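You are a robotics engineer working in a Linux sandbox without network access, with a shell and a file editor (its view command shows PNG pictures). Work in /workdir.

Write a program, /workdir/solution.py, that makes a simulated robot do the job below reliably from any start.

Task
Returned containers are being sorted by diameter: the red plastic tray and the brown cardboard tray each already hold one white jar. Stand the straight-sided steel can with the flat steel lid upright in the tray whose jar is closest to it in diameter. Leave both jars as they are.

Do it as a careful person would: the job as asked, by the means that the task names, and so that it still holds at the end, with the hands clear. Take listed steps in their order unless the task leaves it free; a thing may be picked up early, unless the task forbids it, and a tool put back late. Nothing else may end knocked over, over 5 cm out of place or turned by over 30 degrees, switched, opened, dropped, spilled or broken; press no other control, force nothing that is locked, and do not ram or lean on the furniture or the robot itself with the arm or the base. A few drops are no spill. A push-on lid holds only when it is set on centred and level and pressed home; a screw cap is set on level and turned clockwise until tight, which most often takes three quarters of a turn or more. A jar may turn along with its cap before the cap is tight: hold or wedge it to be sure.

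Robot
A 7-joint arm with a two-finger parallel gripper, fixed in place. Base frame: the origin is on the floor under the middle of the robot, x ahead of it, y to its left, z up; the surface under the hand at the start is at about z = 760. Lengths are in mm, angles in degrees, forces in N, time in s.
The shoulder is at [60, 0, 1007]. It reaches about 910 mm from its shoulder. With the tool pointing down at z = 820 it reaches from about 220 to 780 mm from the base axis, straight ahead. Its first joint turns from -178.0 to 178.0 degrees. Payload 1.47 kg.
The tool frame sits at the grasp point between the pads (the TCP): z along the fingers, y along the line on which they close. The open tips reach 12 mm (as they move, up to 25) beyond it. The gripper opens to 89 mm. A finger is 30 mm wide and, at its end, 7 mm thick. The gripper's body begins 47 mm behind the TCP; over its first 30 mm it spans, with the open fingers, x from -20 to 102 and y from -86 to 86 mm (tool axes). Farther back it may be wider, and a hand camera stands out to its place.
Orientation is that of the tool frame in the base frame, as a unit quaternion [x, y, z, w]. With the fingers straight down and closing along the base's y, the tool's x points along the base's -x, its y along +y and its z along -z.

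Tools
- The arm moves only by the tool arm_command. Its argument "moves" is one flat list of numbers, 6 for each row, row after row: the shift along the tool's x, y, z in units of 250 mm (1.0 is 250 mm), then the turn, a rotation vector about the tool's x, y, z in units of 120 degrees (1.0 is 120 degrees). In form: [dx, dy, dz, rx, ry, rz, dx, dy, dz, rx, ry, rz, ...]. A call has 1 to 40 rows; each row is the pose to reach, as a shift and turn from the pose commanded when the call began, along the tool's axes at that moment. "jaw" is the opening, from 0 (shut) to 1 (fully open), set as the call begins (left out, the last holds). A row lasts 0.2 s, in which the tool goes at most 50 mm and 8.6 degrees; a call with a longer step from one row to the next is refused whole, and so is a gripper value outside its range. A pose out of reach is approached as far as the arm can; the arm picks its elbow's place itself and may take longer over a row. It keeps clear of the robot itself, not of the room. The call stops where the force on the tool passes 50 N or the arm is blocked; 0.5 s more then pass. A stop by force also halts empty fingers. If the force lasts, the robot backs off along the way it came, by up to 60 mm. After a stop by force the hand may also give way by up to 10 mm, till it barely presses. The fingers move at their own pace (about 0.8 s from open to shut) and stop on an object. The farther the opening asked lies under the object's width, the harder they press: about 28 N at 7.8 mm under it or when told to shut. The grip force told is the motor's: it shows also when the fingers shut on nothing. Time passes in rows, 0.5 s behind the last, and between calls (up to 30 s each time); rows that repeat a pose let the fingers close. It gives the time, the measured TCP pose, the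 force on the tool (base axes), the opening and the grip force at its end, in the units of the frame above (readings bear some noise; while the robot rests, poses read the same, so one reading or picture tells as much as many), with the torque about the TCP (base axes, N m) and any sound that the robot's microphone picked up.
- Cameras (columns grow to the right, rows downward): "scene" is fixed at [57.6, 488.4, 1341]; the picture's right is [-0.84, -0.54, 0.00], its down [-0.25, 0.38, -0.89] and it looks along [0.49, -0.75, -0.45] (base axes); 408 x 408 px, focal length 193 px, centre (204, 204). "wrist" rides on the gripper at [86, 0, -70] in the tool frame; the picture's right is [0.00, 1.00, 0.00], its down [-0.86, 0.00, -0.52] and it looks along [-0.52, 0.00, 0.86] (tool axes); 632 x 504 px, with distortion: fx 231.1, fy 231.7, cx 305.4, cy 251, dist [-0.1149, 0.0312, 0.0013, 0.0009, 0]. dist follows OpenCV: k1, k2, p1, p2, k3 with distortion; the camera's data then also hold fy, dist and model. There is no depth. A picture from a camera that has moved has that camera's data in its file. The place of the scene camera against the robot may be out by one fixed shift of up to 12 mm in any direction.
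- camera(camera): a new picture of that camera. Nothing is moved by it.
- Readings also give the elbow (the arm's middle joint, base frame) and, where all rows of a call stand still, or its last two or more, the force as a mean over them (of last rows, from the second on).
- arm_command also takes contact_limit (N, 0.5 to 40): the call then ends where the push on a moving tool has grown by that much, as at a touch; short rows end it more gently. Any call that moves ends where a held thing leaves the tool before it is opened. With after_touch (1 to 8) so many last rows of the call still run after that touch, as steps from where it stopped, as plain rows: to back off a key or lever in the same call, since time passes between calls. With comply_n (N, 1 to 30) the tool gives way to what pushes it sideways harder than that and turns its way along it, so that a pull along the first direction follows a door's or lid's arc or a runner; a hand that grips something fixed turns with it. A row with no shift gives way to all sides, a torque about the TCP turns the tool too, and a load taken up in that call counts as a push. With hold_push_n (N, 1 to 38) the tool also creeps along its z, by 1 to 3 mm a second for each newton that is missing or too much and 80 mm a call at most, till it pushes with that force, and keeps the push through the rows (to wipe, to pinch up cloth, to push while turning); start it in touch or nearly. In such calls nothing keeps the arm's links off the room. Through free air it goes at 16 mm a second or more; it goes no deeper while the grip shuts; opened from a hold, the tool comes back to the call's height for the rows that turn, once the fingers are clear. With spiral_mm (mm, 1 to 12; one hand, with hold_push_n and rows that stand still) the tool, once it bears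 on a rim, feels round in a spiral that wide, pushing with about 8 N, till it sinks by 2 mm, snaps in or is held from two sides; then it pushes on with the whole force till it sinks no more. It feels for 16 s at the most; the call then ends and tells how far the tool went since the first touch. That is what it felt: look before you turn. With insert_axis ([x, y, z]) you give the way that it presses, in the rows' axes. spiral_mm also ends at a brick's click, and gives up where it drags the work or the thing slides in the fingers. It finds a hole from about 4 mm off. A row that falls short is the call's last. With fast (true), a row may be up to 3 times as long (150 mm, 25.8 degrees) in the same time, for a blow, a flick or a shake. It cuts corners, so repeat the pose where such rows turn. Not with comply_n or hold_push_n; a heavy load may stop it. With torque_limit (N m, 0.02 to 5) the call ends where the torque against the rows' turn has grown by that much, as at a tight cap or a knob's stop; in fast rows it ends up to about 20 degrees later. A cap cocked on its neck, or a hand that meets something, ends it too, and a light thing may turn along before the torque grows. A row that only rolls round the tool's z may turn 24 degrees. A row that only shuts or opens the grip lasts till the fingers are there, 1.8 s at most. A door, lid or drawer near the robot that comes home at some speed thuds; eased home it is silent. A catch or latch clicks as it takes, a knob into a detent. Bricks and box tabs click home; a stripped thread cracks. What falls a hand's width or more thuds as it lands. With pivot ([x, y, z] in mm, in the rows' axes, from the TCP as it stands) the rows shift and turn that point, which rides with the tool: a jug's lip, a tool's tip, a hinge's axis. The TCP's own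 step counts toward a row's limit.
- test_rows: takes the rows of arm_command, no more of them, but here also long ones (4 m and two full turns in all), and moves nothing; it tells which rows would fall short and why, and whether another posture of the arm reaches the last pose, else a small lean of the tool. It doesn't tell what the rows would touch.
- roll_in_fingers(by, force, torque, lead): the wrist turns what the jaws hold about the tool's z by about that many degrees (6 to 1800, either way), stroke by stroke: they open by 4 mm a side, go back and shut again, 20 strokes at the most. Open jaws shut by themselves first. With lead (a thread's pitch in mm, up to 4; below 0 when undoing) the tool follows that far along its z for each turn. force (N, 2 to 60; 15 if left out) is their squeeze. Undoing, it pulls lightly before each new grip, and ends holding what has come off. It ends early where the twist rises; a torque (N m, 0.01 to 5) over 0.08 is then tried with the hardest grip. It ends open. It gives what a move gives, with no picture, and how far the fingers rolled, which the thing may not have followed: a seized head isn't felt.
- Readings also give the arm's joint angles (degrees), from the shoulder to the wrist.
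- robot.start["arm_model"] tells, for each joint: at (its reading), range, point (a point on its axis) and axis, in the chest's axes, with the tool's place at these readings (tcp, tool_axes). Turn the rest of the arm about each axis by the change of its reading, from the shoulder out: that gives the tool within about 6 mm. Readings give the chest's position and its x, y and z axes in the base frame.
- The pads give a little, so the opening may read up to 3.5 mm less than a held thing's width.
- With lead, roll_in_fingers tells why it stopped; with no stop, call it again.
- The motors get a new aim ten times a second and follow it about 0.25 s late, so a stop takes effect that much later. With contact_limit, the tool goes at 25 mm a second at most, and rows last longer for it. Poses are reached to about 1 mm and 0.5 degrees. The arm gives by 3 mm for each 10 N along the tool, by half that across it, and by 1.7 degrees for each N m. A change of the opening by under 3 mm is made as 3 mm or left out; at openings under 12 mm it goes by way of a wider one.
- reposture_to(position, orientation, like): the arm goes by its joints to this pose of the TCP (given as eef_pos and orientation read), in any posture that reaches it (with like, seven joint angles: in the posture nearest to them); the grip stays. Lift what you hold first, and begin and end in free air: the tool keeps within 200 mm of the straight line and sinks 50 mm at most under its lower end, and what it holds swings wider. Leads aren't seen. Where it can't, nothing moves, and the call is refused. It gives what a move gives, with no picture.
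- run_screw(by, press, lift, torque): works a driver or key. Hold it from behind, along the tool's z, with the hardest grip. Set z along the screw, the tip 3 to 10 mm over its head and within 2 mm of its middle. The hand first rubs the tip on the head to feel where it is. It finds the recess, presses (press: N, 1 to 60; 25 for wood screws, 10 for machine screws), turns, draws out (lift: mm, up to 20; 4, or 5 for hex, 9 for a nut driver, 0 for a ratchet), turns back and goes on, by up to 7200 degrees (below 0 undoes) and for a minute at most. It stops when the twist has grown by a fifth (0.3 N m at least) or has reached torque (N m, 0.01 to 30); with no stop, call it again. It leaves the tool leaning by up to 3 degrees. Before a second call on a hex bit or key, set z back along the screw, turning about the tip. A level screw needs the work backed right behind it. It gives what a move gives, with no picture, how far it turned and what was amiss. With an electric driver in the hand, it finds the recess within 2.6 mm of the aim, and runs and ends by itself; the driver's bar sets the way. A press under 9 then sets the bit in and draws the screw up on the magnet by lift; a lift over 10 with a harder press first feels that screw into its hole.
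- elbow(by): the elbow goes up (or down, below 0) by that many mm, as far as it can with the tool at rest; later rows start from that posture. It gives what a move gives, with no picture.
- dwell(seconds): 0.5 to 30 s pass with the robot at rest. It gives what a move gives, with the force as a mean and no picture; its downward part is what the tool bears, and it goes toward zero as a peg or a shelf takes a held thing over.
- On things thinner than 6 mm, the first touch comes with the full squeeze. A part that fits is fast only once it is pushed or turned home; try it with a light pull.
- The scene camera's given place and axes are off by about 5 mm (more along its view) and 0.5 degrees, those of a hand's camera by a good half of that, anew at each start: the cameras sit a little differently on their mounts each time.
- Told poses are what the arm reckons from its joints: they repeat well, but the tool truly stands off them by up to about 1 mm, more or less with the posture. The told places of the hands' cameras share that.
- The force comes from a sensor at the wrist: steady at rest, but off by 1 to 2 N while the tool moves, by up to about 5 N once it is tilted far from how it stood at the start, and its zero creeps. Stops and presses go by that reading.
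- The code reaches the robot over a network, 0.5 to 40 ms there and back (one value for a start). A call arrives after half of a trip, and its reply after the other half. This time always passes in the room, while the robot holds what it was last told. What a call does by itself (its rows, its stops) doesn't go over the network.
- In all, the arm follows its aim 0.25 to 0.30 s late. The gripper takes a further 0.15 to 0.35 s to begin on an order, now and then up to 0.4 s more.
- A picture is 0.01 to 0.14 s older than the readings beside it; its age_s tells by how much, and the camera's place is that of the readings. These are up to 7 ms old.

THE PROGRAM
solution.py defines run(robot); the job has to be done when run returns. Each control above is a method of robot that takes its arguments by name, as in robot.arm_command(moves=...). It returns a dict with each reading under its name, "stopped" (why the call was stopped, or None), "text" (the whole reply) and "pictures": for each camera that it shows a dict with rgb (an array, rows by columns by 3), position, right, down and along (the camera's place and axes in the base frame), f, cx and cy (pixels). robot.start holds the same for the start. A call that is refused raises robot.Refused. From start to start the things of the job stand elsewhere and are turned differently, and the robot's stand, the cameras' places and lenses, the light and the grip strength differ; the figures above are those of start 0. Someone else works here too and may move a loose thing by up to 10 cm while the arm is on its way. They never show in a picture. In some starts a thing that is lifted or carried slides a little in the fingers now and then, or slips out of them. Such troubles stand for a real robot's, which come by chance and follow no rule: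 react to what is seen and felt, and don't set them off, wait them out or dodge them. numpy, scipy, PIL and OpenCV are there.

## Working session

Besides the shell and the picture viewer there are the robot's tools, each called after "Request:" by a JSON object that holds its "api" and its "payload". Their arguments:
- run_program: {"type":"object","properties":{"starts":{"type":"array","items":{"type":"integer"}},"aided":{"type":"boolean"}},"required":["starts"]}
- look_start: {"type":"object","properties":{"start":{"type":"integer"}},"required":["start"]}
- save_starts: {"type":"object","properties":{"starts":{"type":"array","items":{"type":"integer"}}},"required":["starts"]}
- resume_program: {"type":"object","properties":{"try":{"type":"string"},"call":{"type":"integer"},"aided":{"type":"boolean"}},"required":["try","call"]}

Start 0 reads:
t: 0.0
eef_pos: [460.5, -47.5, 1027.1]
orientation: [-0.001, 1.0, 0.0, 0.0]
ft_force: [0.0, 0.0, 0.0]
torque: [0.0, 0.0, 0.0]
gripper_width: 88.8
gripper_force: 0.2
joint angles: [-93.2, -48.1, 61.9, 118.9, 41.0, 89.1, 137.3]
elbow: [118.1, 198.9, 1220.8]
chest position: [0.1, 0.1, 1007.1]
chest axes: [[1.0, 0.0004, 0.0], [-0.0004, 1.0, 0.0], [0.0, 0.0, 1.0]]
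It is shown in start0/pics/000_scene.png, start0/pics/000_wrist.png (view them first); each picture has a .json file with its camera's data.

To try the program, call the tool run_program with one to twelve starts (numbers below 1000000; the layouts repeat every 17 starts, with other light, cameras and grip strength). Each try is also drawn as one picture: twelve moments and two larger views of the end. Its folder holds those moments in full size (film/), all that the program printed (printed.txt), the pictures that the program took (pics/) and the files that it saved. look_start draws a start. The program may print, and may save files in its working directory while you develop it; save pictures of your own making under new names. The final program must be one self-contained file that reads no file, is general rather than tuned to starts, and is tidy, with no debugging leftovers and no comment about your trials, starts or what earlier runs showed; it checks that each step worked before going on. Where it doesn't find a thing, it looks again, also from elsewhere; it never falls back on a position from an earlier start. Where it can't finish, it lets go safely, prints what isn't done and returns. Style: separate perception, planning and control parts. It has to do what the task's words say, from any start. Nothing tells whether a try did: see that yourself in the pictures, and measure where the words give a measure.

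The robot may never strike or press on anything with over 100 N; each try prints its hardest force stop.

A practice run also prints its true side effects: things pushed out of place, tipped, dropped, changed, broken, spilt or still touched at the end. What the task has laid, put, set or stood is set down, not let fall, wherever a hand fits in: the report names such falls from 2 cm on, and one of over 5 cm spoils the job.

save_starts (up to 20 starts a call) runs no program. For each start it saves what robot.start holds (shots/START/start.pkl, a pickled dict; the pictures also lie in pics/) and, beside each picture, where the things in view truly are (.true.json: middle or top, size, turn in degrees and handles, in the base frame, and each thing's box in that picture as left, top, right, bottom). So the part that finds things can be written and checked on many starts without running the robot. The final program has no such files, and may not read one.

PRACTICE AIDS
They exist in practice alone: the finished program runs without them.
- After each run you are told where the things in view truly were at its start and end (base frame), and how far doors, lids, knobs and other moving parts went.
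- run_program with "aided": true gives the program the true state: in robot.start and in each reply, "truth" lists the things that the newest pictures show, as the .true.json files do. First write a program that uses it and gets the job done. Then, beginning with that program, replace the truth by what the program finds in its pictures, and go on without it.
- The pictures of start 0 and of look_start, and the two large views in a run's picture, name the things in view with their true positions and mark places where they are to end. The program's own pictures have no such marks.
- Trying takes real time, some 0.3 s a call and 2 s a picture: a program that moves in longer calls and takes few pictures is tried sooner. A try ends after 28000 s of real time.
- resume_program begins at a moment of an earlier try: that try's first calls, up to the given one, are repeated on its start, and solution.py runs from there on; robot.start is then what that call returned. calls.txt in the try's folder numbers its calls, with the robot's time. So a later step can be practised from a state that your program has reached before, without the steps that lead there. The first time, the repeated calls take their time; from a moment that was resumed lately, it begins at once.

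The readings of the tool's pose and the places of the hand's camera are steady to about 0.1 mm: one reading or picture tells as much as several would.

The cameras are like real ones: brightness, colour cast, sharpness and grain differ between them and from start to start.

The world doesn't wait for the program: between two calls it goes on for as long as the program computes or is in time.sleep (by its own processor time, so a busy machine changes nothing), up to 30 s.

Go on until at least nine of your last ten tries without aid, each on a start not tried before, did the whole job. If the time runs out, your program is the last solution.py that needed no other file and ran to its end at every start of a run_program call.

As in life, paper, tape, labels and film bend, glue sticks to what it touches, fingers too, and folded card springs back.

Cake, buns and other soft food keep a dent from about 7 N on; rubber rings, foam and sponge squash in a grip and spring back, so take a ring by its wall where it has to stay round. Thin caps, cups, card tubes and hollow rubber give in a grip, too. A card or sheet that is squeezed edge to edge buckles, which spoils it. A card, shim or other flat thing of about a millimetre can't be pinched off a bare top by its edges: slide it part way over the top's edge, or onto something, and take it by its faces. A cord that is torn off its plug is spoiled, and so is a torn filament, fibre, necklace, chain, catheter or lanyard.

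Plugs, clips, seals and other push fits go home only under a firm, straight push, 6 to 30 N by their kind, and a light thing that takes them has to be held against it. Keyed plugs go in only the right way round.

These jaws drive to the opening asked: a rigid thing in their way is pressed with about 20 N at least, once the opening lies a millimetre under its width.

```bash
cd /workdir; ls -laR . | head -50; cat start0/pics/*.json
```

```text
.:
total 16
drwxr-xr-x  4 agent agent 4096 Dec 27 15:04 .
drwxr-xr-x 22 root  root  4096 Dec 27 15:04 ..
drwxr-xr-x  2 agent agent 4096 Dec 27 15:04 pics
drwxr-xr-x  3 agent agent 4096 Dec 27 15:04 start0

./pics:
total 8
drwxr-xr-x 2 agent agent 4096 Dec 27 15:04 .
drwxr-xr-x 4 agent agent 4096 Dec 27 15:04 ..

./start0:
total 12
drwxr-xr-x 3 agent agent 4096 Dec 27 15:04 .
drwxr-xr-x 4 agent agent 4096 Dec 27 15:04 ..
drwxr-xr-x 2 agent agent 4096 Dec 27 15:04 pics

./start0/pics:
total 680
drwxr-xr-x 2 agent agent   4096 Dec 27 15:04 .
drwxr-xr-x 3 agent agent   4096 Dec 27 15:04 ..
-rw-r--r-- 1 agent agent    196 Jan  1  1970 000_scene.json
-rw-r--r-- 1 agent agent 283843 Jan  1  1970 000_scene.png
-rw-r--r-- 1 agent agent    272 Jan  1  1970 000_wrist.json
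-rw-r--r-- 1 agent agent 389586 Jan  1  1970 000_wrist.png
{"position": [57.6, 488.4, 1341.0], "right": [-0.8393, -0.5437, 0.0], "down": [-0.2454, 0.3789, -0.8923], "along": [0.4851, -0.7489, -0.4514], "f": 193.3, "cx": 204.0, "cy": 204.0, "age_s": 0.036}{"position": [374.3, -48.2, 1097.0], "right": [-0.0008, 1.0, -0.0002], "down": [0.8562, 0.0008, 0.5166], "along": [0.5166, 0.0002, -0.8562], "f": 231.1, "cx": 305.4, "cy": 251.0, "fy": 231.7, "dist": [-0.1149, 0.0312, 0.0013, 0.0009, 0], "model": "radial", "age_s": 0.044}
```

View /workdir/start0/pics/000_scene.png

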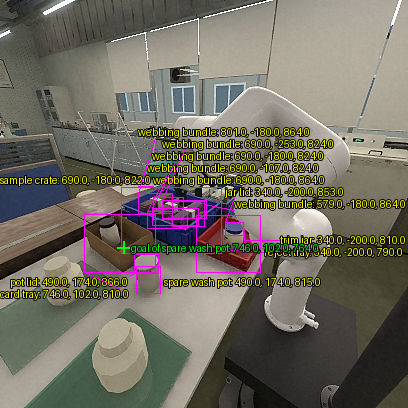

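View /workdir/start0/pics/000_wrist.png

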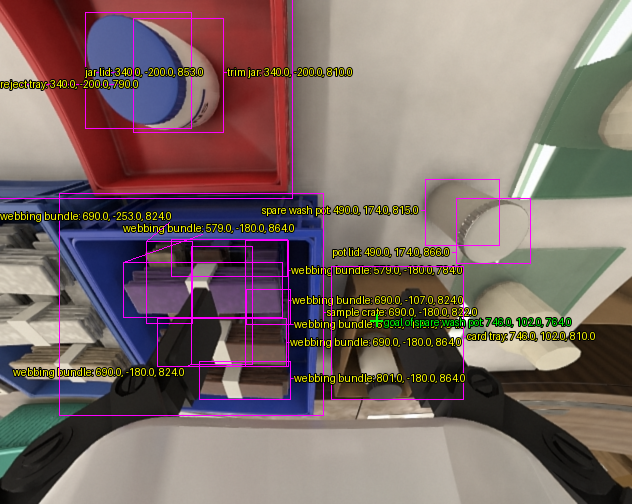

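Request:
{"api": "save_starts", "payload": {"starts": [0,1,2,3,4,5,6,7,8,9,10,11,12,13,14,15,16]}}

```text
shots/0: start.pkl, pics/000_scene.true.json, pics/000_wrist.true.json
shots/1: start.pkl, pics/000_scene.true.json, pics/000_wrist.true.json
shots/2: start.pkl, pics/000_scene.true.json, pics/000_wrist.true.json
shots/3: start.pkl, pics/000_scene.true.json, pics/000_wrist.true.json
shots/4: start.pkl, pics/000_scene.true.json, pics/000_wrist.true.json
shots/5: start.pkl, pics/000_scene.true.json, pics/000_wrist.true.json
shots/6: start.pkl, pics/000_scene.true.json, pics/000_wrist.true.json
shots/7: start.pkl, pics/000_scene.true.json, pics/000_wrist.true.json
shots/8: start.pkl, pics/000_scene.true.json, pics/000_wrist.true.json
shots/9: start.pkl, pics/000_scene.true.json, pics/000_wrist.true.json
shots/10: start.pkl, pics/000_scene.true.json, pics/000_wrist.true.json
shots/11: start.pkl, pics/000_scene.true.json, pics/000_wrist.true.json
shots/12: start.pkl, pics/000_scene.true.json, pics/000_wrist.true.json
shots/13: start.pkl, pics/000_scene.true.json, pics/000_wrist.true.json
shots/14: start.pkl, pics/000_scene.true.json, pics/000_wrist.true.json
shots/15: start.pkl, pics/000_scene.true.json, pics/000_wrist.true.json
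shots/16: start.pkl, pics/000_scene.true.json, pics/000_wrist.true.json
```

```bash
cd /workdir; ls -R shots | head -40; nproc; python3 -V; python3 -c "import cv2,scipy,numpy;print(cv2.__version__,scipy.__version__,numpy.__version__)"; pip list 2>/dev/null
```

```text
shots:
0
1
10
11
12
13
14
15
16
2
3
4
5
6
7
8
9

shots/0:
pics
start.pkl

shots/0/pics:
000_scene.json
000_scene.png
000_scene.true.json
000_wrist.json
000_wrist.png
000_wrist.true.json

shots/1:
pics
start.pkl

shots/1/pics:
000_scene.json
000_scene.png
000_scene.true.json
000_wrist.json
2
Python 3.13.15
4.12.0 1.16.1 2.3.5
```

```bash
cd /workdir; cat shots/0/pics/000_scene.true.json; echo; python3 -c "
import pickle
s=pickle.load(open('shots/0/start.pkl','rb'))
for k,v in s.items():
    if k=='pictures':
        for c,p in v.items(): print(c,{a:(b if a!='rgb' else b.shape) for a,b in p.items()})
    else: print(k,v)
"
```

```text
{"time_s": 0.0, "things": [{"name": "spare wash pot", "centre": [490.0, 174.0, 815.0], "size": [72.0, 72.0, 110.0], "yaw": 133.0, "tilt": 0, "foot_top_z": [760.0, 870.0], "box": [136, 266, 160, 293]}, {"name": "card tray", "top": [746.0, 102.0, 764.0], "size": [152.0, 252.0], "yaw": 86.0}, {"name": "webbing bundle", "centre": [579.0, -180.0, 864.0], "size": [199.0, 60.0, 40.0], "yaw": 92.0, "tilt": 0, "foot_top_z": [844.0, 884.0], "box": [172, 201, 204, 226]}, {"name": "jar lid", "centre": [340.0, -200.0, 853.0], "size": [79.0, 77.0, 17.0], "yaw": 90.0, "tilt": 0, "foot_top_z": [844.0, 861.0], "box": [225, 222, 243, 235]}, {"name": "pot lid", "centre": [490.0, 174.0, 866.0], "size": [80.0, 78.0, 14.0], "yaw": 133.0, "tilt": 0, "foot_top_z": [859.0, 873.0], "box": [134, 254, 158, 273]}, {"name": "trim jar", "centre": [340.0, -200.0, 810.0], "size": [90.0, 90.0, 92.0], "yaw":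 90.0, "tilt": 0, "foot_top_z": [764.0, 856.0], "box": [223, 229, 244, 250]}, {"name": "webbing bundle", "centre": [579.0, -180.0, 784.0], "size": [199.0, 60.0, 40.0], "yaw": 90.0, "tilt": 0, "foot_top_z": [764.0, 804.0]}, {"name": "webbing bundle", "centre": [690.0, -180.0, 864.0], "size": [199.0, 60.0, 40.0], "yaw": 91.0, "tilt": 0, "foot_top_z": [844.0, 884.0], "box": [153, 197, 183, 219]}, {"name": "webbing bundle", "centre": [690.0, -107.0, 824.0], "size": [302.0, 51.0, 40.0], "yaw": 179.0, "tilt": 0, "foot_top_z": [804.0, 844.0], "box": [147, 211, 187, 228]}, {"name": "reject tray", "centre": [340.0, -200.0, 790.0], "size": [244.0, 224.0, 60.0], "yaw": 90.0, "tilt": 0, "foot_top_z": [760.0, 820.0], "box": [196, 215, 260, 272]}, {"name": "webbing bundle", "centre": [690.0, -180.0, 824.0], "size": [302.0, 51.0, 40.0], "yaw": -179.0, "tilt": 0, "foot_top_z": [804.0, 844.0], "box": [152, 208, 198, 225]}, {"name": "sample crate", "centre": [690.0, -180.0, 822.0], "size": [284.0, 404.0, 125.0], "yaw": 90.0, "tilt": 0, "foot_top_z": [760.0, 885.0], "box": [121, 187, 221, 253]}, {"name": "webbing bundle", "centre": [690.0, -180.0, 784.0], "size": [199.0, 60.0, 40.0], "yaw": 92.0, "tilt": 0, "foot_top_z": [764.0, 804.0]}, {"name": "webbing bundle", "centre": [690.0, -253.0, 824.0], "size": [302.0, 51.0, 40.0], "yaw": 178.0, "tilt": 0, "foot_top_z": [804.0, 844.0], "box": [162, 200, 206, 218]}, {"name": "card tray", "centre": [746.0, 102.0, 810.0], "size": [160.0, 260.0, 100.0], "yaw": 86.0, "tilt": 0, "foot_top_z": [760.0, 860.0], "box": [84, 214, 155, 272]}, {"name": "webbing bundle", "centre": [801.0, -180.0, 864.0], "size": [199.0, 60.0, 40.0], "yaw": 89.0, "tilt": 0, "foot_top_z": [844.0, 884.0], "box": [138, 193, 172, 213]}]}
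stopped None
text t: 0.0
eef_pos: [460.5, -47.5, 1027.1]
orientation: [-0.001, 1.0, 0.0, 0.0]
ft_force: [0.0, 0.0, 0.0]
torque: [0.0, 0.0, 0.0]
gripper_width: 88.8
gripper_force: 0.2
joint angles: [-93.2, -48.1, 61.9, 118.9, 41.0, 89.1, 137.3]
elbow: [118.1, 198.9, 1220.8]
chest position: [0.1, 0.1, 1007.1]
chest axes: [[1.0, 0.0004, 0.0], [-0.0004, 1.0, 0.0], [0.0, 0.0, 1.0]]
t 0.0
eef_pos [460.5, -47.5, 1027.1]
orientation [-0.001, 1.0, 0.0, 0.0]
ft_force [0.0, 0.0, 0.0]
torque [0.0, 0.0, 0.0]
gripper_width 88.8
gripper_force 0.2
joint angles [-93.2, -48.1, 61.9, 118.9, 41.0, 89.1, 137.3]
elbow [118.1, 198.9, 1220.8]
chest position [0.1, 0.1, 1007.1]
chest axes [[1.0, 0.0004, 0.0], [-0.0004, 1.0, 0.0], [0.0, 0.0, 1.0]]
scene {'position': array([  57.6,  488.4, 1341. ]), 'right': array([-0.8393, -0.5437,  0.    ]), 'down': array([-0.2454,  0.3789, -0.8923]), 'along': array([ 0.4851, -0.7489, -0.4514]), 'f': 193.3, 'cx': 204.0, 'cy': 204.0, 'age_s': 0.036, 'rgb': (408, 408, 3)}
wrist {'position': array([ 374.3,  -48.2, 1097. ]), 'right': array([-8.e-04,  1.e+00, -2.e-04]), 'down': array([8.562e-01, 8.000e-04, 5.166e-01]), 'along': array([ 5.166e-01,  2.000e-04, -8.562e-01]), 'f': 231.1, 'cx': 305.4, 'cy': 251.0, 'fy': 231.7, 'dist': array([-0.1149,  0.0312,  0.0013,  0.0009,  0.    ]), 'model': 'radial', 'age_s': 0.044, 'rgb': (504, 632, 3)}
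arm_model {'at': [-93.23, -48.09, 61.94, 118.89, 41.04, 89.12, 137.3], 'range': [[-175.0, 175.0], [-116.0, 118.0], [-175.0, 175.0], [-3.0, 181.0], [-175.0, 175.0], [-95.0, 178.0], [-175.0, 175.0]], 'point': [[60.0, 0.0, 0.0], [60.0, 0.0, 0.0], [72.3, 217.7, 195.7], [117.6, 198.6, 214.1], [404.8, 3.5, 267.0], [404.8, 3.5, 267.0], [460.6, -47.9, 169.9]], 'axis': [[0.0, 0.0, 1.0], [0.9984, -0.0564, 0.0], [0.042, 0.743, 0.668], [0.5029, 0.562, -0.6567], [0.7357, -0.6772, -0.0162], [0.6772, 0.7358, -0.0003], [-0.0008, 0.0003, -1.0]], 'slides': [False, False, False, False, False, False, False], 'tcp': [460.5, -47.9, 20.1], 'tool_axes': [[-1.0, -0.0013, 0.0008], [-0.0013, 1.0, 0.0003], [-0.0008, 0.0003, -1.0]]}
```

```bash
cd /workdir; mkdir -p tmp; python3 -c "
import cv2,numpy as np
for g in range(3):
    ims=[]
    for i in range(g*6,g*6+6):
        if i>16: ims.append(np.zeros((612,612,3),np.uint8)); continue
        im=cv2.imread(f'shots/{i}/pics/000_scene.png'); im=cv2.resize(im,(612,612),interpolation=cv2.INTER_CUBIC); cv2.putText(im,str(i),(10,30),0,1,(0,255,255),2); ims.append(im)
    cv2.imwrite(f'tmp/scene{g}.png',np.vstack([np.hstack(ims[:3]),np.hstack(ims[3:])]))
    ims=[]
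    for i in range(g*6,g*6+6):
        if i>16: ims.append(np.zeros((504,632,3),np.uint8)); continue
        im=cv2.imread(f'shots/{i}/pics/000_wrist.png'); cv2.putText(im,str(i),(10,30),0,1,(0,255,255),2); ims.append(im)
    cv2.imwrite(f'tmp/wrist{g}.png',np.vstack([np.hstack(ims[:3]),np.hstack(ims[3:])]))
"
```

```text
(no output)
```

View /workdir/tmp/scene0.png

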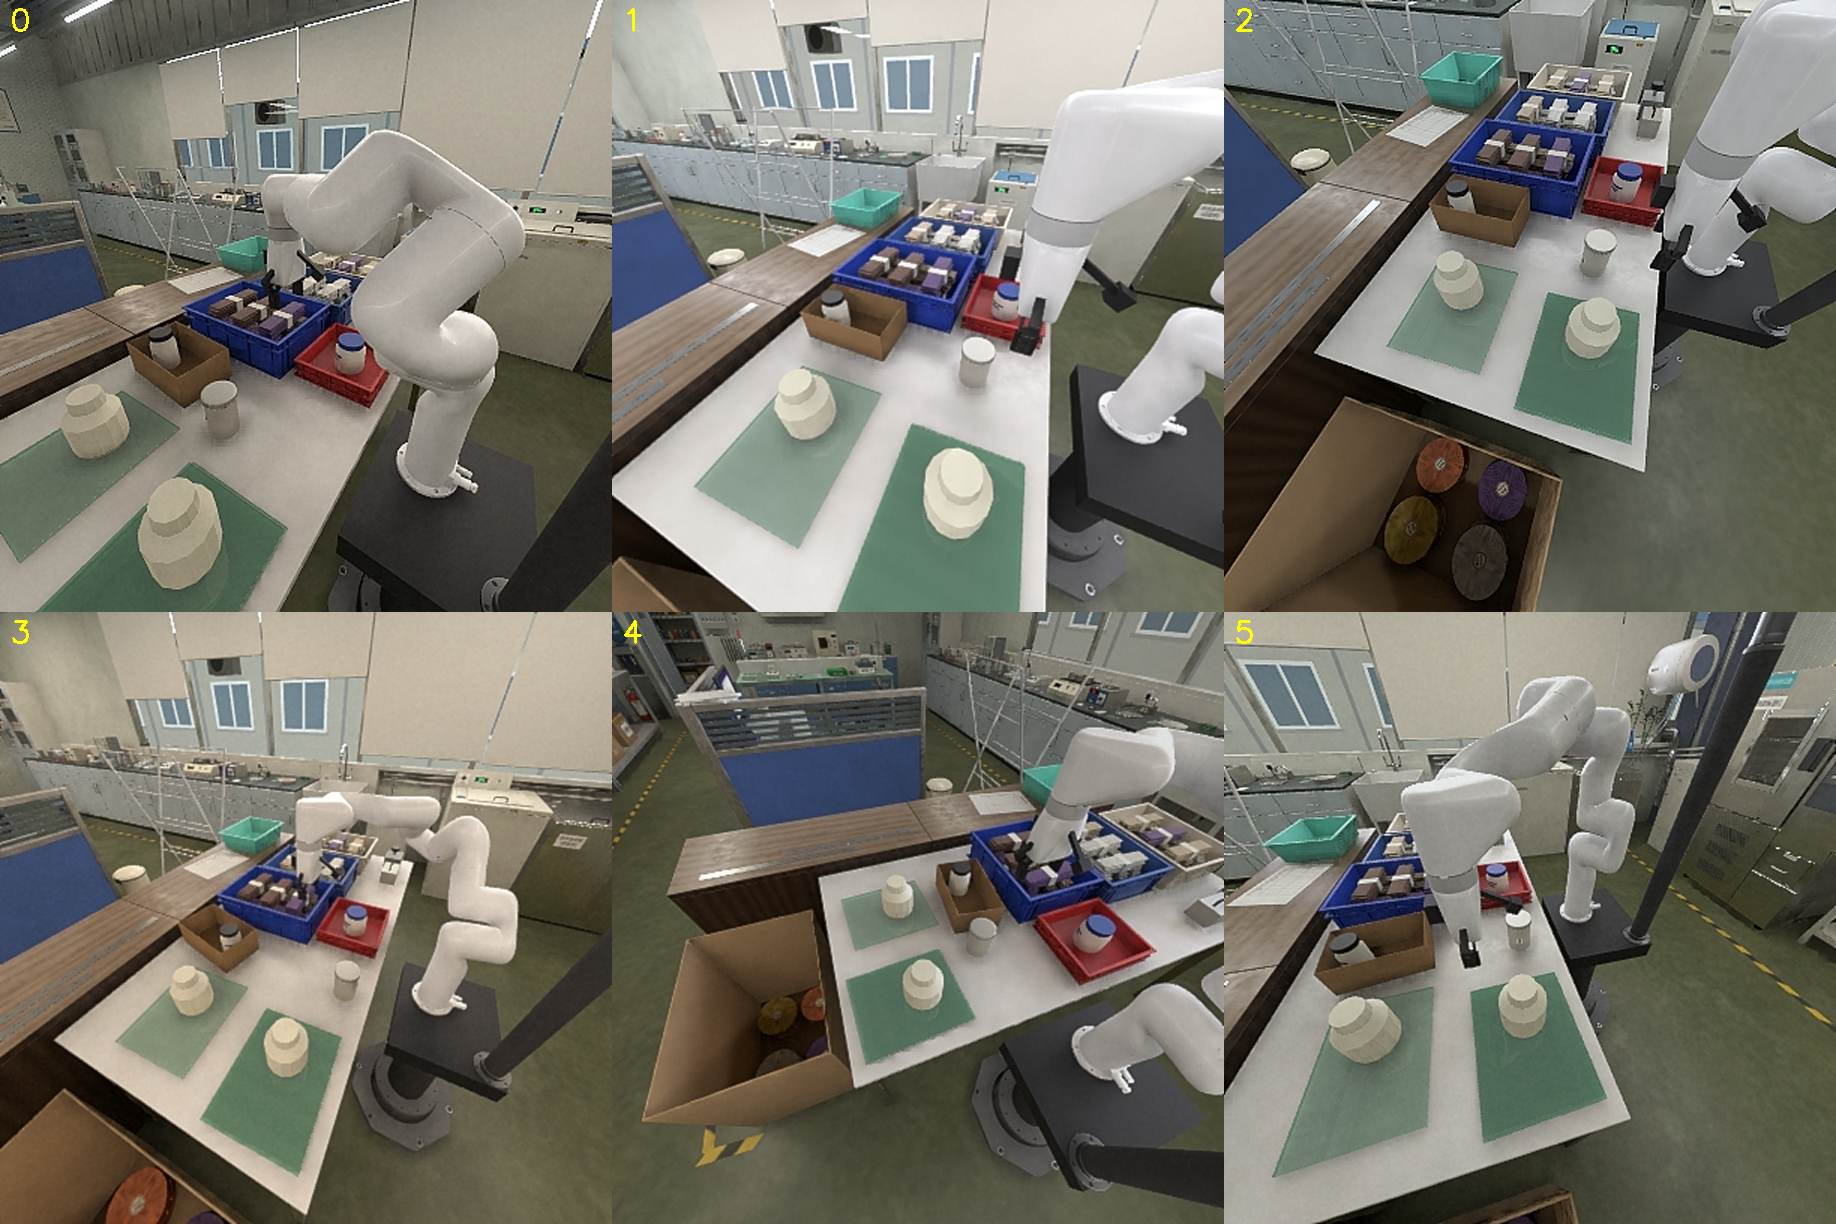

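View /workdir/tmp/wrist0.png

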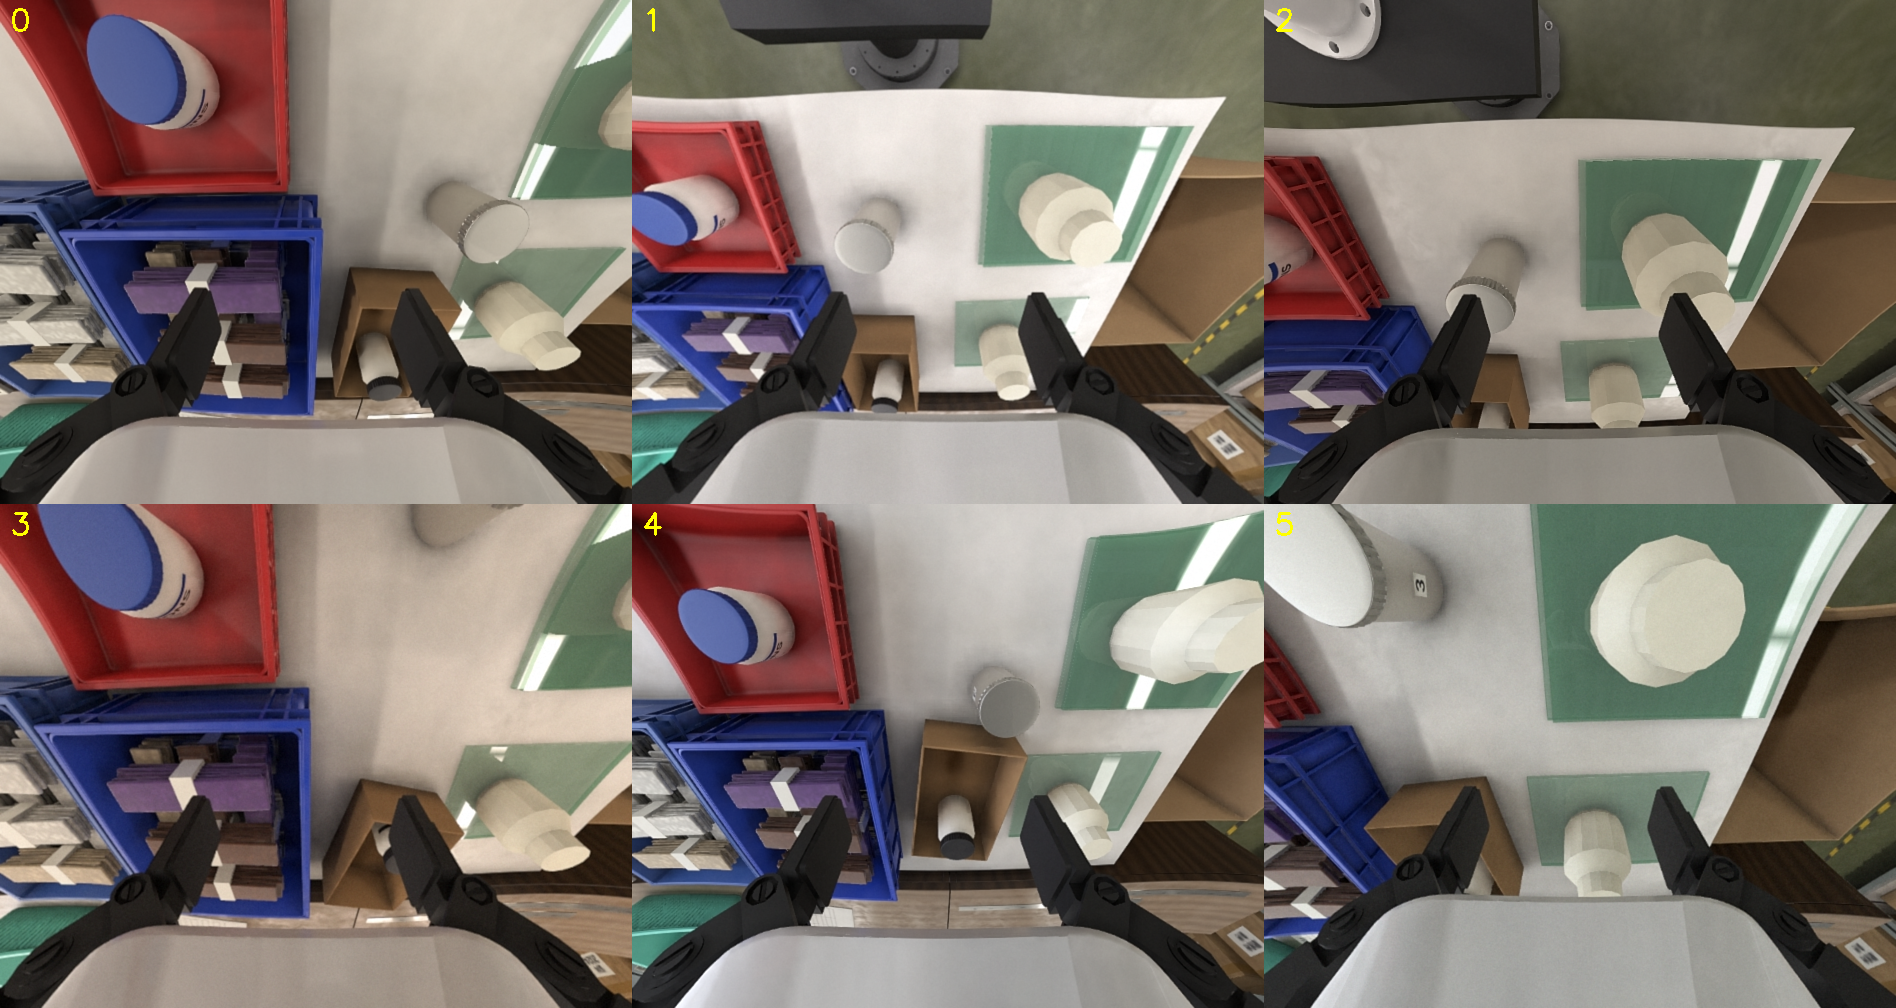

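```bash
cd /workdir; python3 -c "
import json,pickle
for i in range(17):
    d={}
    for c in ('scene','wrist'):
        for t in json.load(open(f'shots/{i}/pics/000_{c}.true.json'))['things']:
            d[(t['name'],str(t.get('centre',t.get('top'))))]=t
    s=pickle.load(open(f'shots/{i}/start.pkl','rb'))
    print('==',i,s['eef_pos'],s['orientation'],s['chest position'],s['pictures']['scene']['position'],s['pictures']['scene']['f'],s['pictures']['wrist']['f'])
    for k,t in sorted(d.items()):
        if 'webbing' in k[0]: continue
        print('   ',k[0],k[1],t['size'],t['yaw'],t.get('foot_top_z','GOAL'))
"
```

```text
== 0 [460.5, -47.5, 1027.1] [-0.001, 1.0, 0.0, 0.0] [0.1, 0.1, 1007.1] [  57.6  488.4 1341. ] 193.3 231.1
    card tray [746.0, 102.0, 764.0] [152.0, 252.0] 86.0 GOAL
    card tray [746.0, 102.0, 810.0] [160.0, 260.0, 100.0] 86.0 [760.0, 860.0]
    jar lid [340.0, -200.0, 853.0] [79.0, 77.0, 17.0] 90.0 [844.0, 861.0]
    pot lid [490.0, 174.0, 866.0] [80.0, 78.0, 14.0] 133.0 [859.0, 873.0]
    reject tray [340.0, -200.0, 790.0] [244.0, 224.0, 60.0] 90.0 [760.0, 820.0]
    sample crate [690.0, -180.0, 822.0] [284.0, 404.0, 125.0] 90.0 [760.0, 885.0]
    spare wash pot [490.0, 174.0, 815.0] [72.0, 72.0, 110.0] 133.0 [760.0, 870.0]
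    trim jar [340.0, -200.0, 810.0] [90.0, 90.0, 92.0] 90.0 [764.0, 856.0]
== 1 [363.8, 147.6, 1057.9] [0.0, 1.0, 0.0, 0.0] [0.1, -0.0, 1006.9] [ 404.7  488.7 1337.8] 171.8 231.1
    glass sheet [400.0, 370.0, 764.0] [300.0, 240.0, 8.0] 92.0 [760.0, 768.0]
    glass sheet [400.0, 378.0, 772.0] [300.0, 240.0, 8.0] 92.0 [768.0, 776.0]
    jar lid [390.0, -250.0, 853.0] [79.0, 77.0, 17.0] 90.0 [844.0, 861.0]
    pot lid [430.0, 49.0, 866.0] [80.0, 78.0, 14.0] 96.0 [859.0, 873.0]
    spare wash pot [430.0, 49.0, 815.0] [72.0, 72.0, 110.0] 96.0 [760.0, 870.0]
    taped weight [400.0, 330.0, 844.0] [108.0, 105.0, 136.0] 143.0 [776.0, 912.0]
== 2 [274.5, 255.9, 988.4] [-0.001, 1.0, 0.0, 0.0] [-0.1, 0.0, 1006.8] [ 402.4  642.4 1334.1] 163.6 231.1
    glass sheet [350.0, 420.0, 764.0] [300.0, 240.0, 8.0] 92.0 [760.0, 768.0]
    glass sheet [350.0, 428.0, 772.0] [300.0, 240.0, 8.0] 92.0 [768.0, 776.0]
    pot lid [378.0, 152.0, 866.0] [80.0, 78.0, 14.0] 127.0 [859.0, 873.0]
    spare wash pot [378.0, 152.0, 815.0] [72.0, 72.0, 110.0] 127.0 [760.0, 870.0]
    taped weight [350.0, 380.0, 844.0] [108.0, 105.0, 136.0] 143.0 [776.0, 912.0]
== 3 [529.7, -34.5, 1020.5] [-0.001, 1.0, 0.0, 0.001] [0.0, -0.2, 1007.0] [ 225.1  638.9 1498.4] 174.5 231.1
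    card tray [837.0, 108.0, 764.0] [152.0, 252.0] -104.0 GOAL
    jar lid [390.0, -200.0, 853.0] [79.0, 77.0, 17.0] 90.0 [844.0, 861.0]
    jar lid [768.0, 120.0, 873.0] [65.0, 63.0, 17.0] -104.0 [864.0, 881.0]
    pot lid [329.0, 116.0, 866.0] [80.0, 78.0, 14.0] -72.0 [859.0, 873.0]
    reagent jar [768.0, 120.0, 820.0] [72.0, 72.0, 112.0] -104.0 [764.0, 876.0]
    reject tray [390.0, -200.0, 790.0] [244.0, 224.0, 60.0] 90.0 [760.0, 820.0]
    sample crate [740.0, -180.0, 822.0] [284.0, 404.0, 125.0] 90.0 [760.0, 885.0]
    spare wash pot [329.0, 116.0, 815.0] [72.0, 72.0, 110.0] -72.0 [760.0, 870.0]
    trim jar [390.0, -200.0, 810.0] [90.0, 90.0, 92.0] 90.0 [764.0, 856.0]
== 4 [426.0, 62.8, 1080.2] [0.0, 1.0, 0.0, 0.0] [-0.1, -0.1, 1007.2] [  59.3  496.7 1496. ] 175.4 231.1
    card tray [638.0, 105.0, 764.0] [152.0, 252.0] 83.0 GOAL
    card tray [638.0, 105.0, 810.0] [160.0, 260.0, 100.0] 83.0 [760.0, 860.0]
    jar lid [340.0, -200.0, 853.0] [79.0, 77.0, 17.0] 90.0 [844.0, 861.0]
    jar lid [708.0, 102.0, 873.0] [65.0, 63.0, 17.0] 83.0 [864.0, 881.0]
    pot lid [442.0, 156.0, 866.0] [80.0, 78.0, 14.0] -4.0 [859.0, 873.0]
    reagent jar [708.0, 102.0, 820.0] [72.0, 72.0, 112.0] 83.0 [764.0, 876.0]
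    reject tray [340.0, -200.0, 790.0] [244.0, 224.0, 60.0] 90.0 [760.0, 820.0]
    spare wash pot [442.0, 156.0, 815.0] [72.0, 72.0, 110.0] -4.0 [760.0, 870.0]
    taped weight [350.0, 380.0, 844.0] [108.0, 105.0, 136.0] 143.0 [776.0, 912.0]
    trim jar [340.0, -200.0, 810.0] [90.0, 90.0, 92.0] 90.0 [764.0, 856.0]
== 5 [438.9, 305.2, 986.2] [-0.001, 1.0, 0.0, 0.001] [-0.0, 0.0, 1007.0] [ 397.4  638.7 1337.6] 152.7 231.1
    card tray [715.0, 106.0, 810.0] [160.0, 260.0, 100.0] 98.0 [760.0, 860.0]
    glass sheet [350.0, 420.0, 764.0] [300.0, 240.0, 8.0] 92.0 [760.0, 768.0]
    glass sheet [350.0, 428.0, 772.0] [300.0, 240.0, 8.0] 92.0 [768.0, 776.0]
    glass sheet [690.0, 390.0, 764.0] [300.0, 240.0, 8.0] 92.0 [760.0, 768.0]
    jar lid [784.0, 121.0, 873.0] [65.0, 63.0, 17.0] 98.0 [864.0, 881.0]
    pot lid [311.0, 127.0, 866.0] [80.0, 78.0, 14.0] 170.0 [859.0, 873.0]
    reagent jar [784.0, 121.0, 820.0] [72.0, 72.0, 112.0] 98.0 [764.0, 876.0]
    spare wash pot [311.0, 127.0, 815.0] [72.0, 72.0, 110.0] 170.0 [760.0, 870.0]
    taped weight [350.0, 380.0, 844.0] [108.0, 105.0, 136.0] 143.0 [776.0, 912.0]
    taped weight [690.0, 350.0, 836.0] [108.0, 105.0, 136.0] 144.0 [768.0, 904.0]
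== 6 [476.6, -174.2, 1050.8] [0.0, 1.0, 0.001, 0.0] [0.0, 0.0, 1007.1] [ 224.6  488.7 1498.4] 200.2 231.1
    card tray [783.0, 130.0, 764.0] [152.0, 252.0] 87.0 GOAL
    jar lid [390.0, -200.0, 853.0] [79.0, 77.0, 17.0] 90.0 [844.0, 861.0]
    pot lid [543.0, 71.0, 866.0] [80.0, 78.0, 14.0] -98.0 [859.0, 873.0]
    reject tray [390.0, -200.0, 790.0] [244.0, 224.0, 60.0] 90.0 [760.0, 820.0]
    sample crate [740.0, -180.0, 822.0] [284.0, 404.0, 125.0] 90.0 [760.0, 885.0]
    spare wash pot [543.0, 71.0, 815.0] [72.0, 72.0, 110.0] -98.0 [760.0, 870.0]
    trim jar [390.0, -200.0, 810.0] [90.0, 90.0, 92.0] 90.0 [764.0, 856.0]
== 7 [450.6, -132.4, 999.4] [-0.003, 1.0, -0.001, 0.001] [-0.2, 0.0, 1007.1] [  52.9  492.1 1494.4] 173.7 231.1
    card tray [750.0, 65.0, 764.0] [152.0, 252.0] 90.0 GOAL
    jar lid [340.0, -200.0, 853.0] [79.0, 77.0, 17.0] 90.0 [844.0, 861.0]
    pot lid [511.0, 103.0, 866.0] [80.0, 78.0, 14.0] 75.0 [859.0, 873.0]
    reject tray [340.0, -200.0, 790.0] [244.0, 224.0, 60.0] 90.0 [760.0, 820.0]
    sample crate [690.0, -180.0, 822.0] [284.0, 404.0, 125.0] 90.0 [760.0, 885.0]
    spare wash pot [511.0, 103.0, 815.0] [72.0, 72.0, 110.0] 75.0 [760.0, 870.0]
    trim jar [340.0, -200.0, 810.0] [90.0, 90.0, 92.0] 90.0 [764.0, 856.0]
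== 8 [334.7, 148.1, 1017.9] [0.001, 1.0, 0.001, 0.0] [0.1, 0.1, 1006.9] [ 399.5  642.6 1494.4] 181.8 231.1
    card tray [738.0, 179.0, 764.0] [152.0, 252.0] 92.0 GOAL
    glass sheet [350.0, 470.0, 764.0] [300.0, 240.0, 8.0] 92.0 [760.0, 768.0]
    glass sheet [350.0, 478.0, 772.0] [300.0, 240.0, 8.0] 92.0 [768.0, 776.0]
    jar lid [340.0, -150.0, 853.0] [79.0, 77.0, 17.0] 90.0 [844.0, 861.0]
    pot lid [411.0, 79.0, 866.0] [80.0, 78.0, 14.0] -51.0 [859.0, 873.0]
    reject tray [340.0, -150.0, 790.0] [244.0, 224.0, 60.0] 90.0 [760.0, 820.0]
    spare wash pot [411.0, 79.0, 815.0] [72.0, 72.0, 110.0] -51.0 [760.0, 870.0]
    taped weight [350.0, 430.0, 844.0] [108.0, 105.0, 136.0] 143.0 [776.0, 912.0]
    trim jar [340.0, -150.0, 810.0] [90.0, 90.0, 92.0] 90.0 [764.0, 856.0]
== 9 [239.8, 338.3, 992.4] [0.0, 1.0, 0.0, 0.0] [-0.0, -0.0, 1007.2] [  54.7 -636.9 1341.1] 208.1 231.1
    glass sheet [400.0, 420.0, 764.0] [300.0, 240.0, 8.0] 92.0 [760.0, 768.0]
    glass sheet [400.0, 428.0, 772.0] [300.0, 240.0, 8.0] 92.0 [768.0, 776.0]
    pot lid [280.0, 170.0, 866.0] [80.0, 78.0, 14.0] -160.0 [859.0, 873.0]
    spare wash pot [280.0, 170.0, 815.0] [72.0, 72.0, 110.0] -160.0 [760.0, 870.0]
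    taped weight [400.0, 380.0, 844.0] [108.0, 105.0, 136.0] 143.0 [776.0, 912.0]
== 10 [393.8, 346.9, 1027.1] [-0.001, 1.0, 0.0, 0.0] [-0.1, 0.0, 1007.1] [  57.9  638.6 1340.9] 158.7 231.1
    glass sheet [350.0, 370.0, 764.0] [300.0, 240.0, 8.0] 92.0 [760.0, 768.0]
    glass sheet [350.0, 378.0, 772.0] [300.0, 240.0, 8.0] 92.0 [768.0, 776.0]
    glass sheet [690.0, 340.0, 764.0] [300.0, 240.0, 8.0] 92.0 [760.0, 768.0]
    pot lid [324.0, -69.0, 866.0] [80.0, 78.0, 14.0] 91.0 [859.0, 873.0]
    spare wash pot [324.0, -69.0, 815.0] [72.0, 72.0, 110.0] 91.0 [760.0, 870.0]
    taped weight [350.0, 330.0, 844.0] [108.0, 105.0, 136.0] 143.0 [776.0, 912.0]
    taped weight [690.0, 300.0, 836.0] [108.0, 105.0, 136.0] 144.0 [768.0, 904.0]
== 11 [394.8, -9.3, 1090.0] [0.001, 1.0, 0.0, 0.0] [-0.0, -0.1, 1007.0] [ 226.6  639.3 1338.8] 210.1 231.1
    card tray [775.0, 81.0, 764.0] [152.0, 252.0] 93.0 GOAL
    jar lid [340.0, -200.0, 853.0] [79.0, 77.0, 17.0] 90.0 [844.0, 861.0]
    pot lid [308.0, 65.0, 866.0] [80.0, 78.0, 14.0] 178.0 [859.0, 873.0]
    reject tray [340.0, -200.0, 790.0] [244.0, 224.0, 60.0] 90.0 [760.0, 820.0]
    sample crate [690.0, -180.0, 822.0] [284.0, 404.0, 125.0] 90.0 [760.0, 885.0]
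    spare wash pot [308.0, 65.0, 815.0] [72.0, 72.0, 110.0] 178.0 [760.0, 870.0]
    trim jar [340.0, -200.0, 810.0] [90.0, 90.0, 92.0] 90.0 [764.0, 856.0]
== 12 [212.1, 359.0, 997.1] [0.0, 1.0, 0.0, 0.0] [0.1, -0.0, 1006.9] [ 400.6  637.4 1338.9] 196.2 231.1
    glass sheet [350.0, 470.0, 764.0] [300.0, 240.0, 8.0] 92.0 [760.0, 768.0]
    glass sheet [350.0, 478.0, 772.0] [300.0, 240.0, 8.0] 92.0 [768.0, 776.0]
    pot lid [297.0, 162.0, 866.0] [80.0, 78.0, 14.0] -118.0 [859.0, 873.0]
    spare wash pot [297.0, 162.0, 815.0] [72.0, 72.0, 110.0] -118.0 [760.0, 870.0]
    taped weight [350.0, 430.0, 844.0] [108.0, 105.0, 136.0] 143.0 [776.0, 912.0]
== 13 [375.6, 110.0, 1080.2] [0.0, 1.0, 0.0, 0.0] [0.0, -0.0, 1007.0] [ 222.5  487.  1500. ] 167.0 231.1
    card tray [779.0, 76.0, 764.0] [152.0, 252.0] -89.0 GOAL
    glass sheet [350.0, 370.0, 764.0] [300.0, 240.0, 8.0] 92.0 [760.0, 768.0]
    glass sheet [350.0, 378.0, 772.0] [300.0, 240.0, 8.0] 92.0 [768.0, 776.0]
    jar lid [340.0, -250.0, 853.0] [79.0, 77.0, 17.0] 90.0 [844.0, 861.0]
    jar lid [709.0, 70.0, 873.0] [65.0, 63.0, 17.0] -89.0 [864.0, 881.0]
    pot lid [302.0, 73.0, 866.0] [80.0, 78.0, 14.0] 167.0 [859.0, 873.0]
    reagent jar [709.0, 70.0, 820.0] [72.0, 72.0, 112.0] -89.0 [764.0, 876.0]
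    spare wash pot [302.0, 73.0, 815.0] [72.0, 72.0, 110.0] 167.0 [760.0, 870.0]
    taped weight [350.0, 330.0, 844.0] [108.0, 105.0, 136.0] 143.0 [776.0, 912.0]
    taped weight [690.0, 300.0, 836.0] [108.0, 105.0, 136.0] 144.0 [768.0, 904.0]
== 14 [456.2, -80.0, 1029.7] [-0.001, 1.0, 0.001, 0.0] [-0.0, -0.0, 1007.0] [ 226.   488.5 1338.9] 157.4 231.1
    card tray [750.0, 15.0, 764.0] [152.0, 252.0] 90.0 GOAL
    card tray [750.0, 15.0, 810.0] [160.0, 260.0, 100.0] 90.0 [760.0, 860.0]
    jar lid [340.0, -250.0, 853.0] [79.0, 77.0, 17.0] 90.0 [844.0, 861.0]
    jar lid [820.0, 20.0, 873.0] [65.0, 63.0, 17.0] 90.0 [864.0, 881.0]
    pot lid [270.0, -46.0, 866.0] [80.0, 78.0, 14.0] -62.0 [859.0, 873.0]
    reject tray [340.0, -250.0, 790.0] [244.0, 224.0, 60.0] 90.0 [760.0, 820.0]
    sample crate [690.0, -230.0, 822.0] [284.0, 404.0, 125.0] 90.0 [760.0, 885.0]
    spare wash pot [270.0, -46.0, 815.0] [72.0, 72.0, 110.0] -62.0 [760.0, 870.0]
    trim jar [340.0, -250.0, 810.0] [90.0, 90.0, 92.0] 90.0 [764.0, 856.0]
== 15 [461.3, -41.1, 994.2] [-0.001, 1.0, 0.0, 0.0] [-0.2, 0.0, 1007.1] [ 229.8  641.4 1499.5] 195.2 231.1
    card tray [649.0, 51.0, 764.0] [152.0, 252.0] 98.0 GOAL
    card tray [649.0, 51.0, 810.0] [160.0, 260.0, 100.0] 98.0 [760.0, 860.0]
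    jar lid [340.0, -250.0, 853.0] [79.0, 77.0, 17.0] 90.0 [844.0, 861.0]
    jar lid [718.0, 65.0, 873.0] [65.0, 63.0, 17.0] 98.0 [864.0, 881.0]
    pot lid [375.0, 75.0, 866.0] [80.0, 78.0, 14.0] -42.0 [859.0, 873.0]
    reagent jar [718.0, 65.0, 820.0] [72.0, 72.0, 112.0] 98.0 [764.0, 876.0]
    reject tray [340.0, -250.0, 790.0] [244.0, 224.0, 60.0] 90.0 [760.0, 820.0]
    sample crate [690.0, -230.0, 822.0] [284.0, 404.0, 125.0] 90.0 [760.0, 885.0]
    spare wash pot [375.0, 75.0, 815.0] [72.0, 72.0, 110.0] -42.0 [760.0, 870.0]
    trim jar [340.0, -250.0, 810.0] [90.0, 90.0, 92.0] 90.0 [764.0, 856.0]
== 16 [367.2, 135.8, 1074.2] [-0.001, 1.0, -0.001, 0.0] [-0.0, 0.0, 1007.1] [ 229.5  492.5 1337.6] 188.0 231.1
    card tray [750.0, 15.0, 764.0] [152.0, 252.0] 90.0 GOAL
    glass sheet [350.0, 370.0, 764.0] [300.0, 240.0, 8.0] 92.0 [760.0, 768.0]
    glass sheet [350.0, 378.0, 772.0] [300.0, 240.0, 8.0] 92.0 [768.0, 776.0]
    jar lid [340.0, -250.0, 853.0] [79.0, 77.0, 17.0] 90.0 [844.0, 861.0]
    pot lid [508.0, 53.0, 866.0] [80.0, 78.0, 14.0] 175.0 [859.0, 873.0]
    spare wash pot [508.0, 53.0, 815.0] [72.0, 72.0, 110.0] 175.0 [760.0, 870.0]
    taped weight [350.0, 330.0, 844.0] [108.0, 105.0, 136.0] 143.0 [776.0, 912.0]
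    taped weight [690.0, 300.0, 836.0] [108.0, 105.0, 136.0] 144.0 [768.0, 904.0]
```

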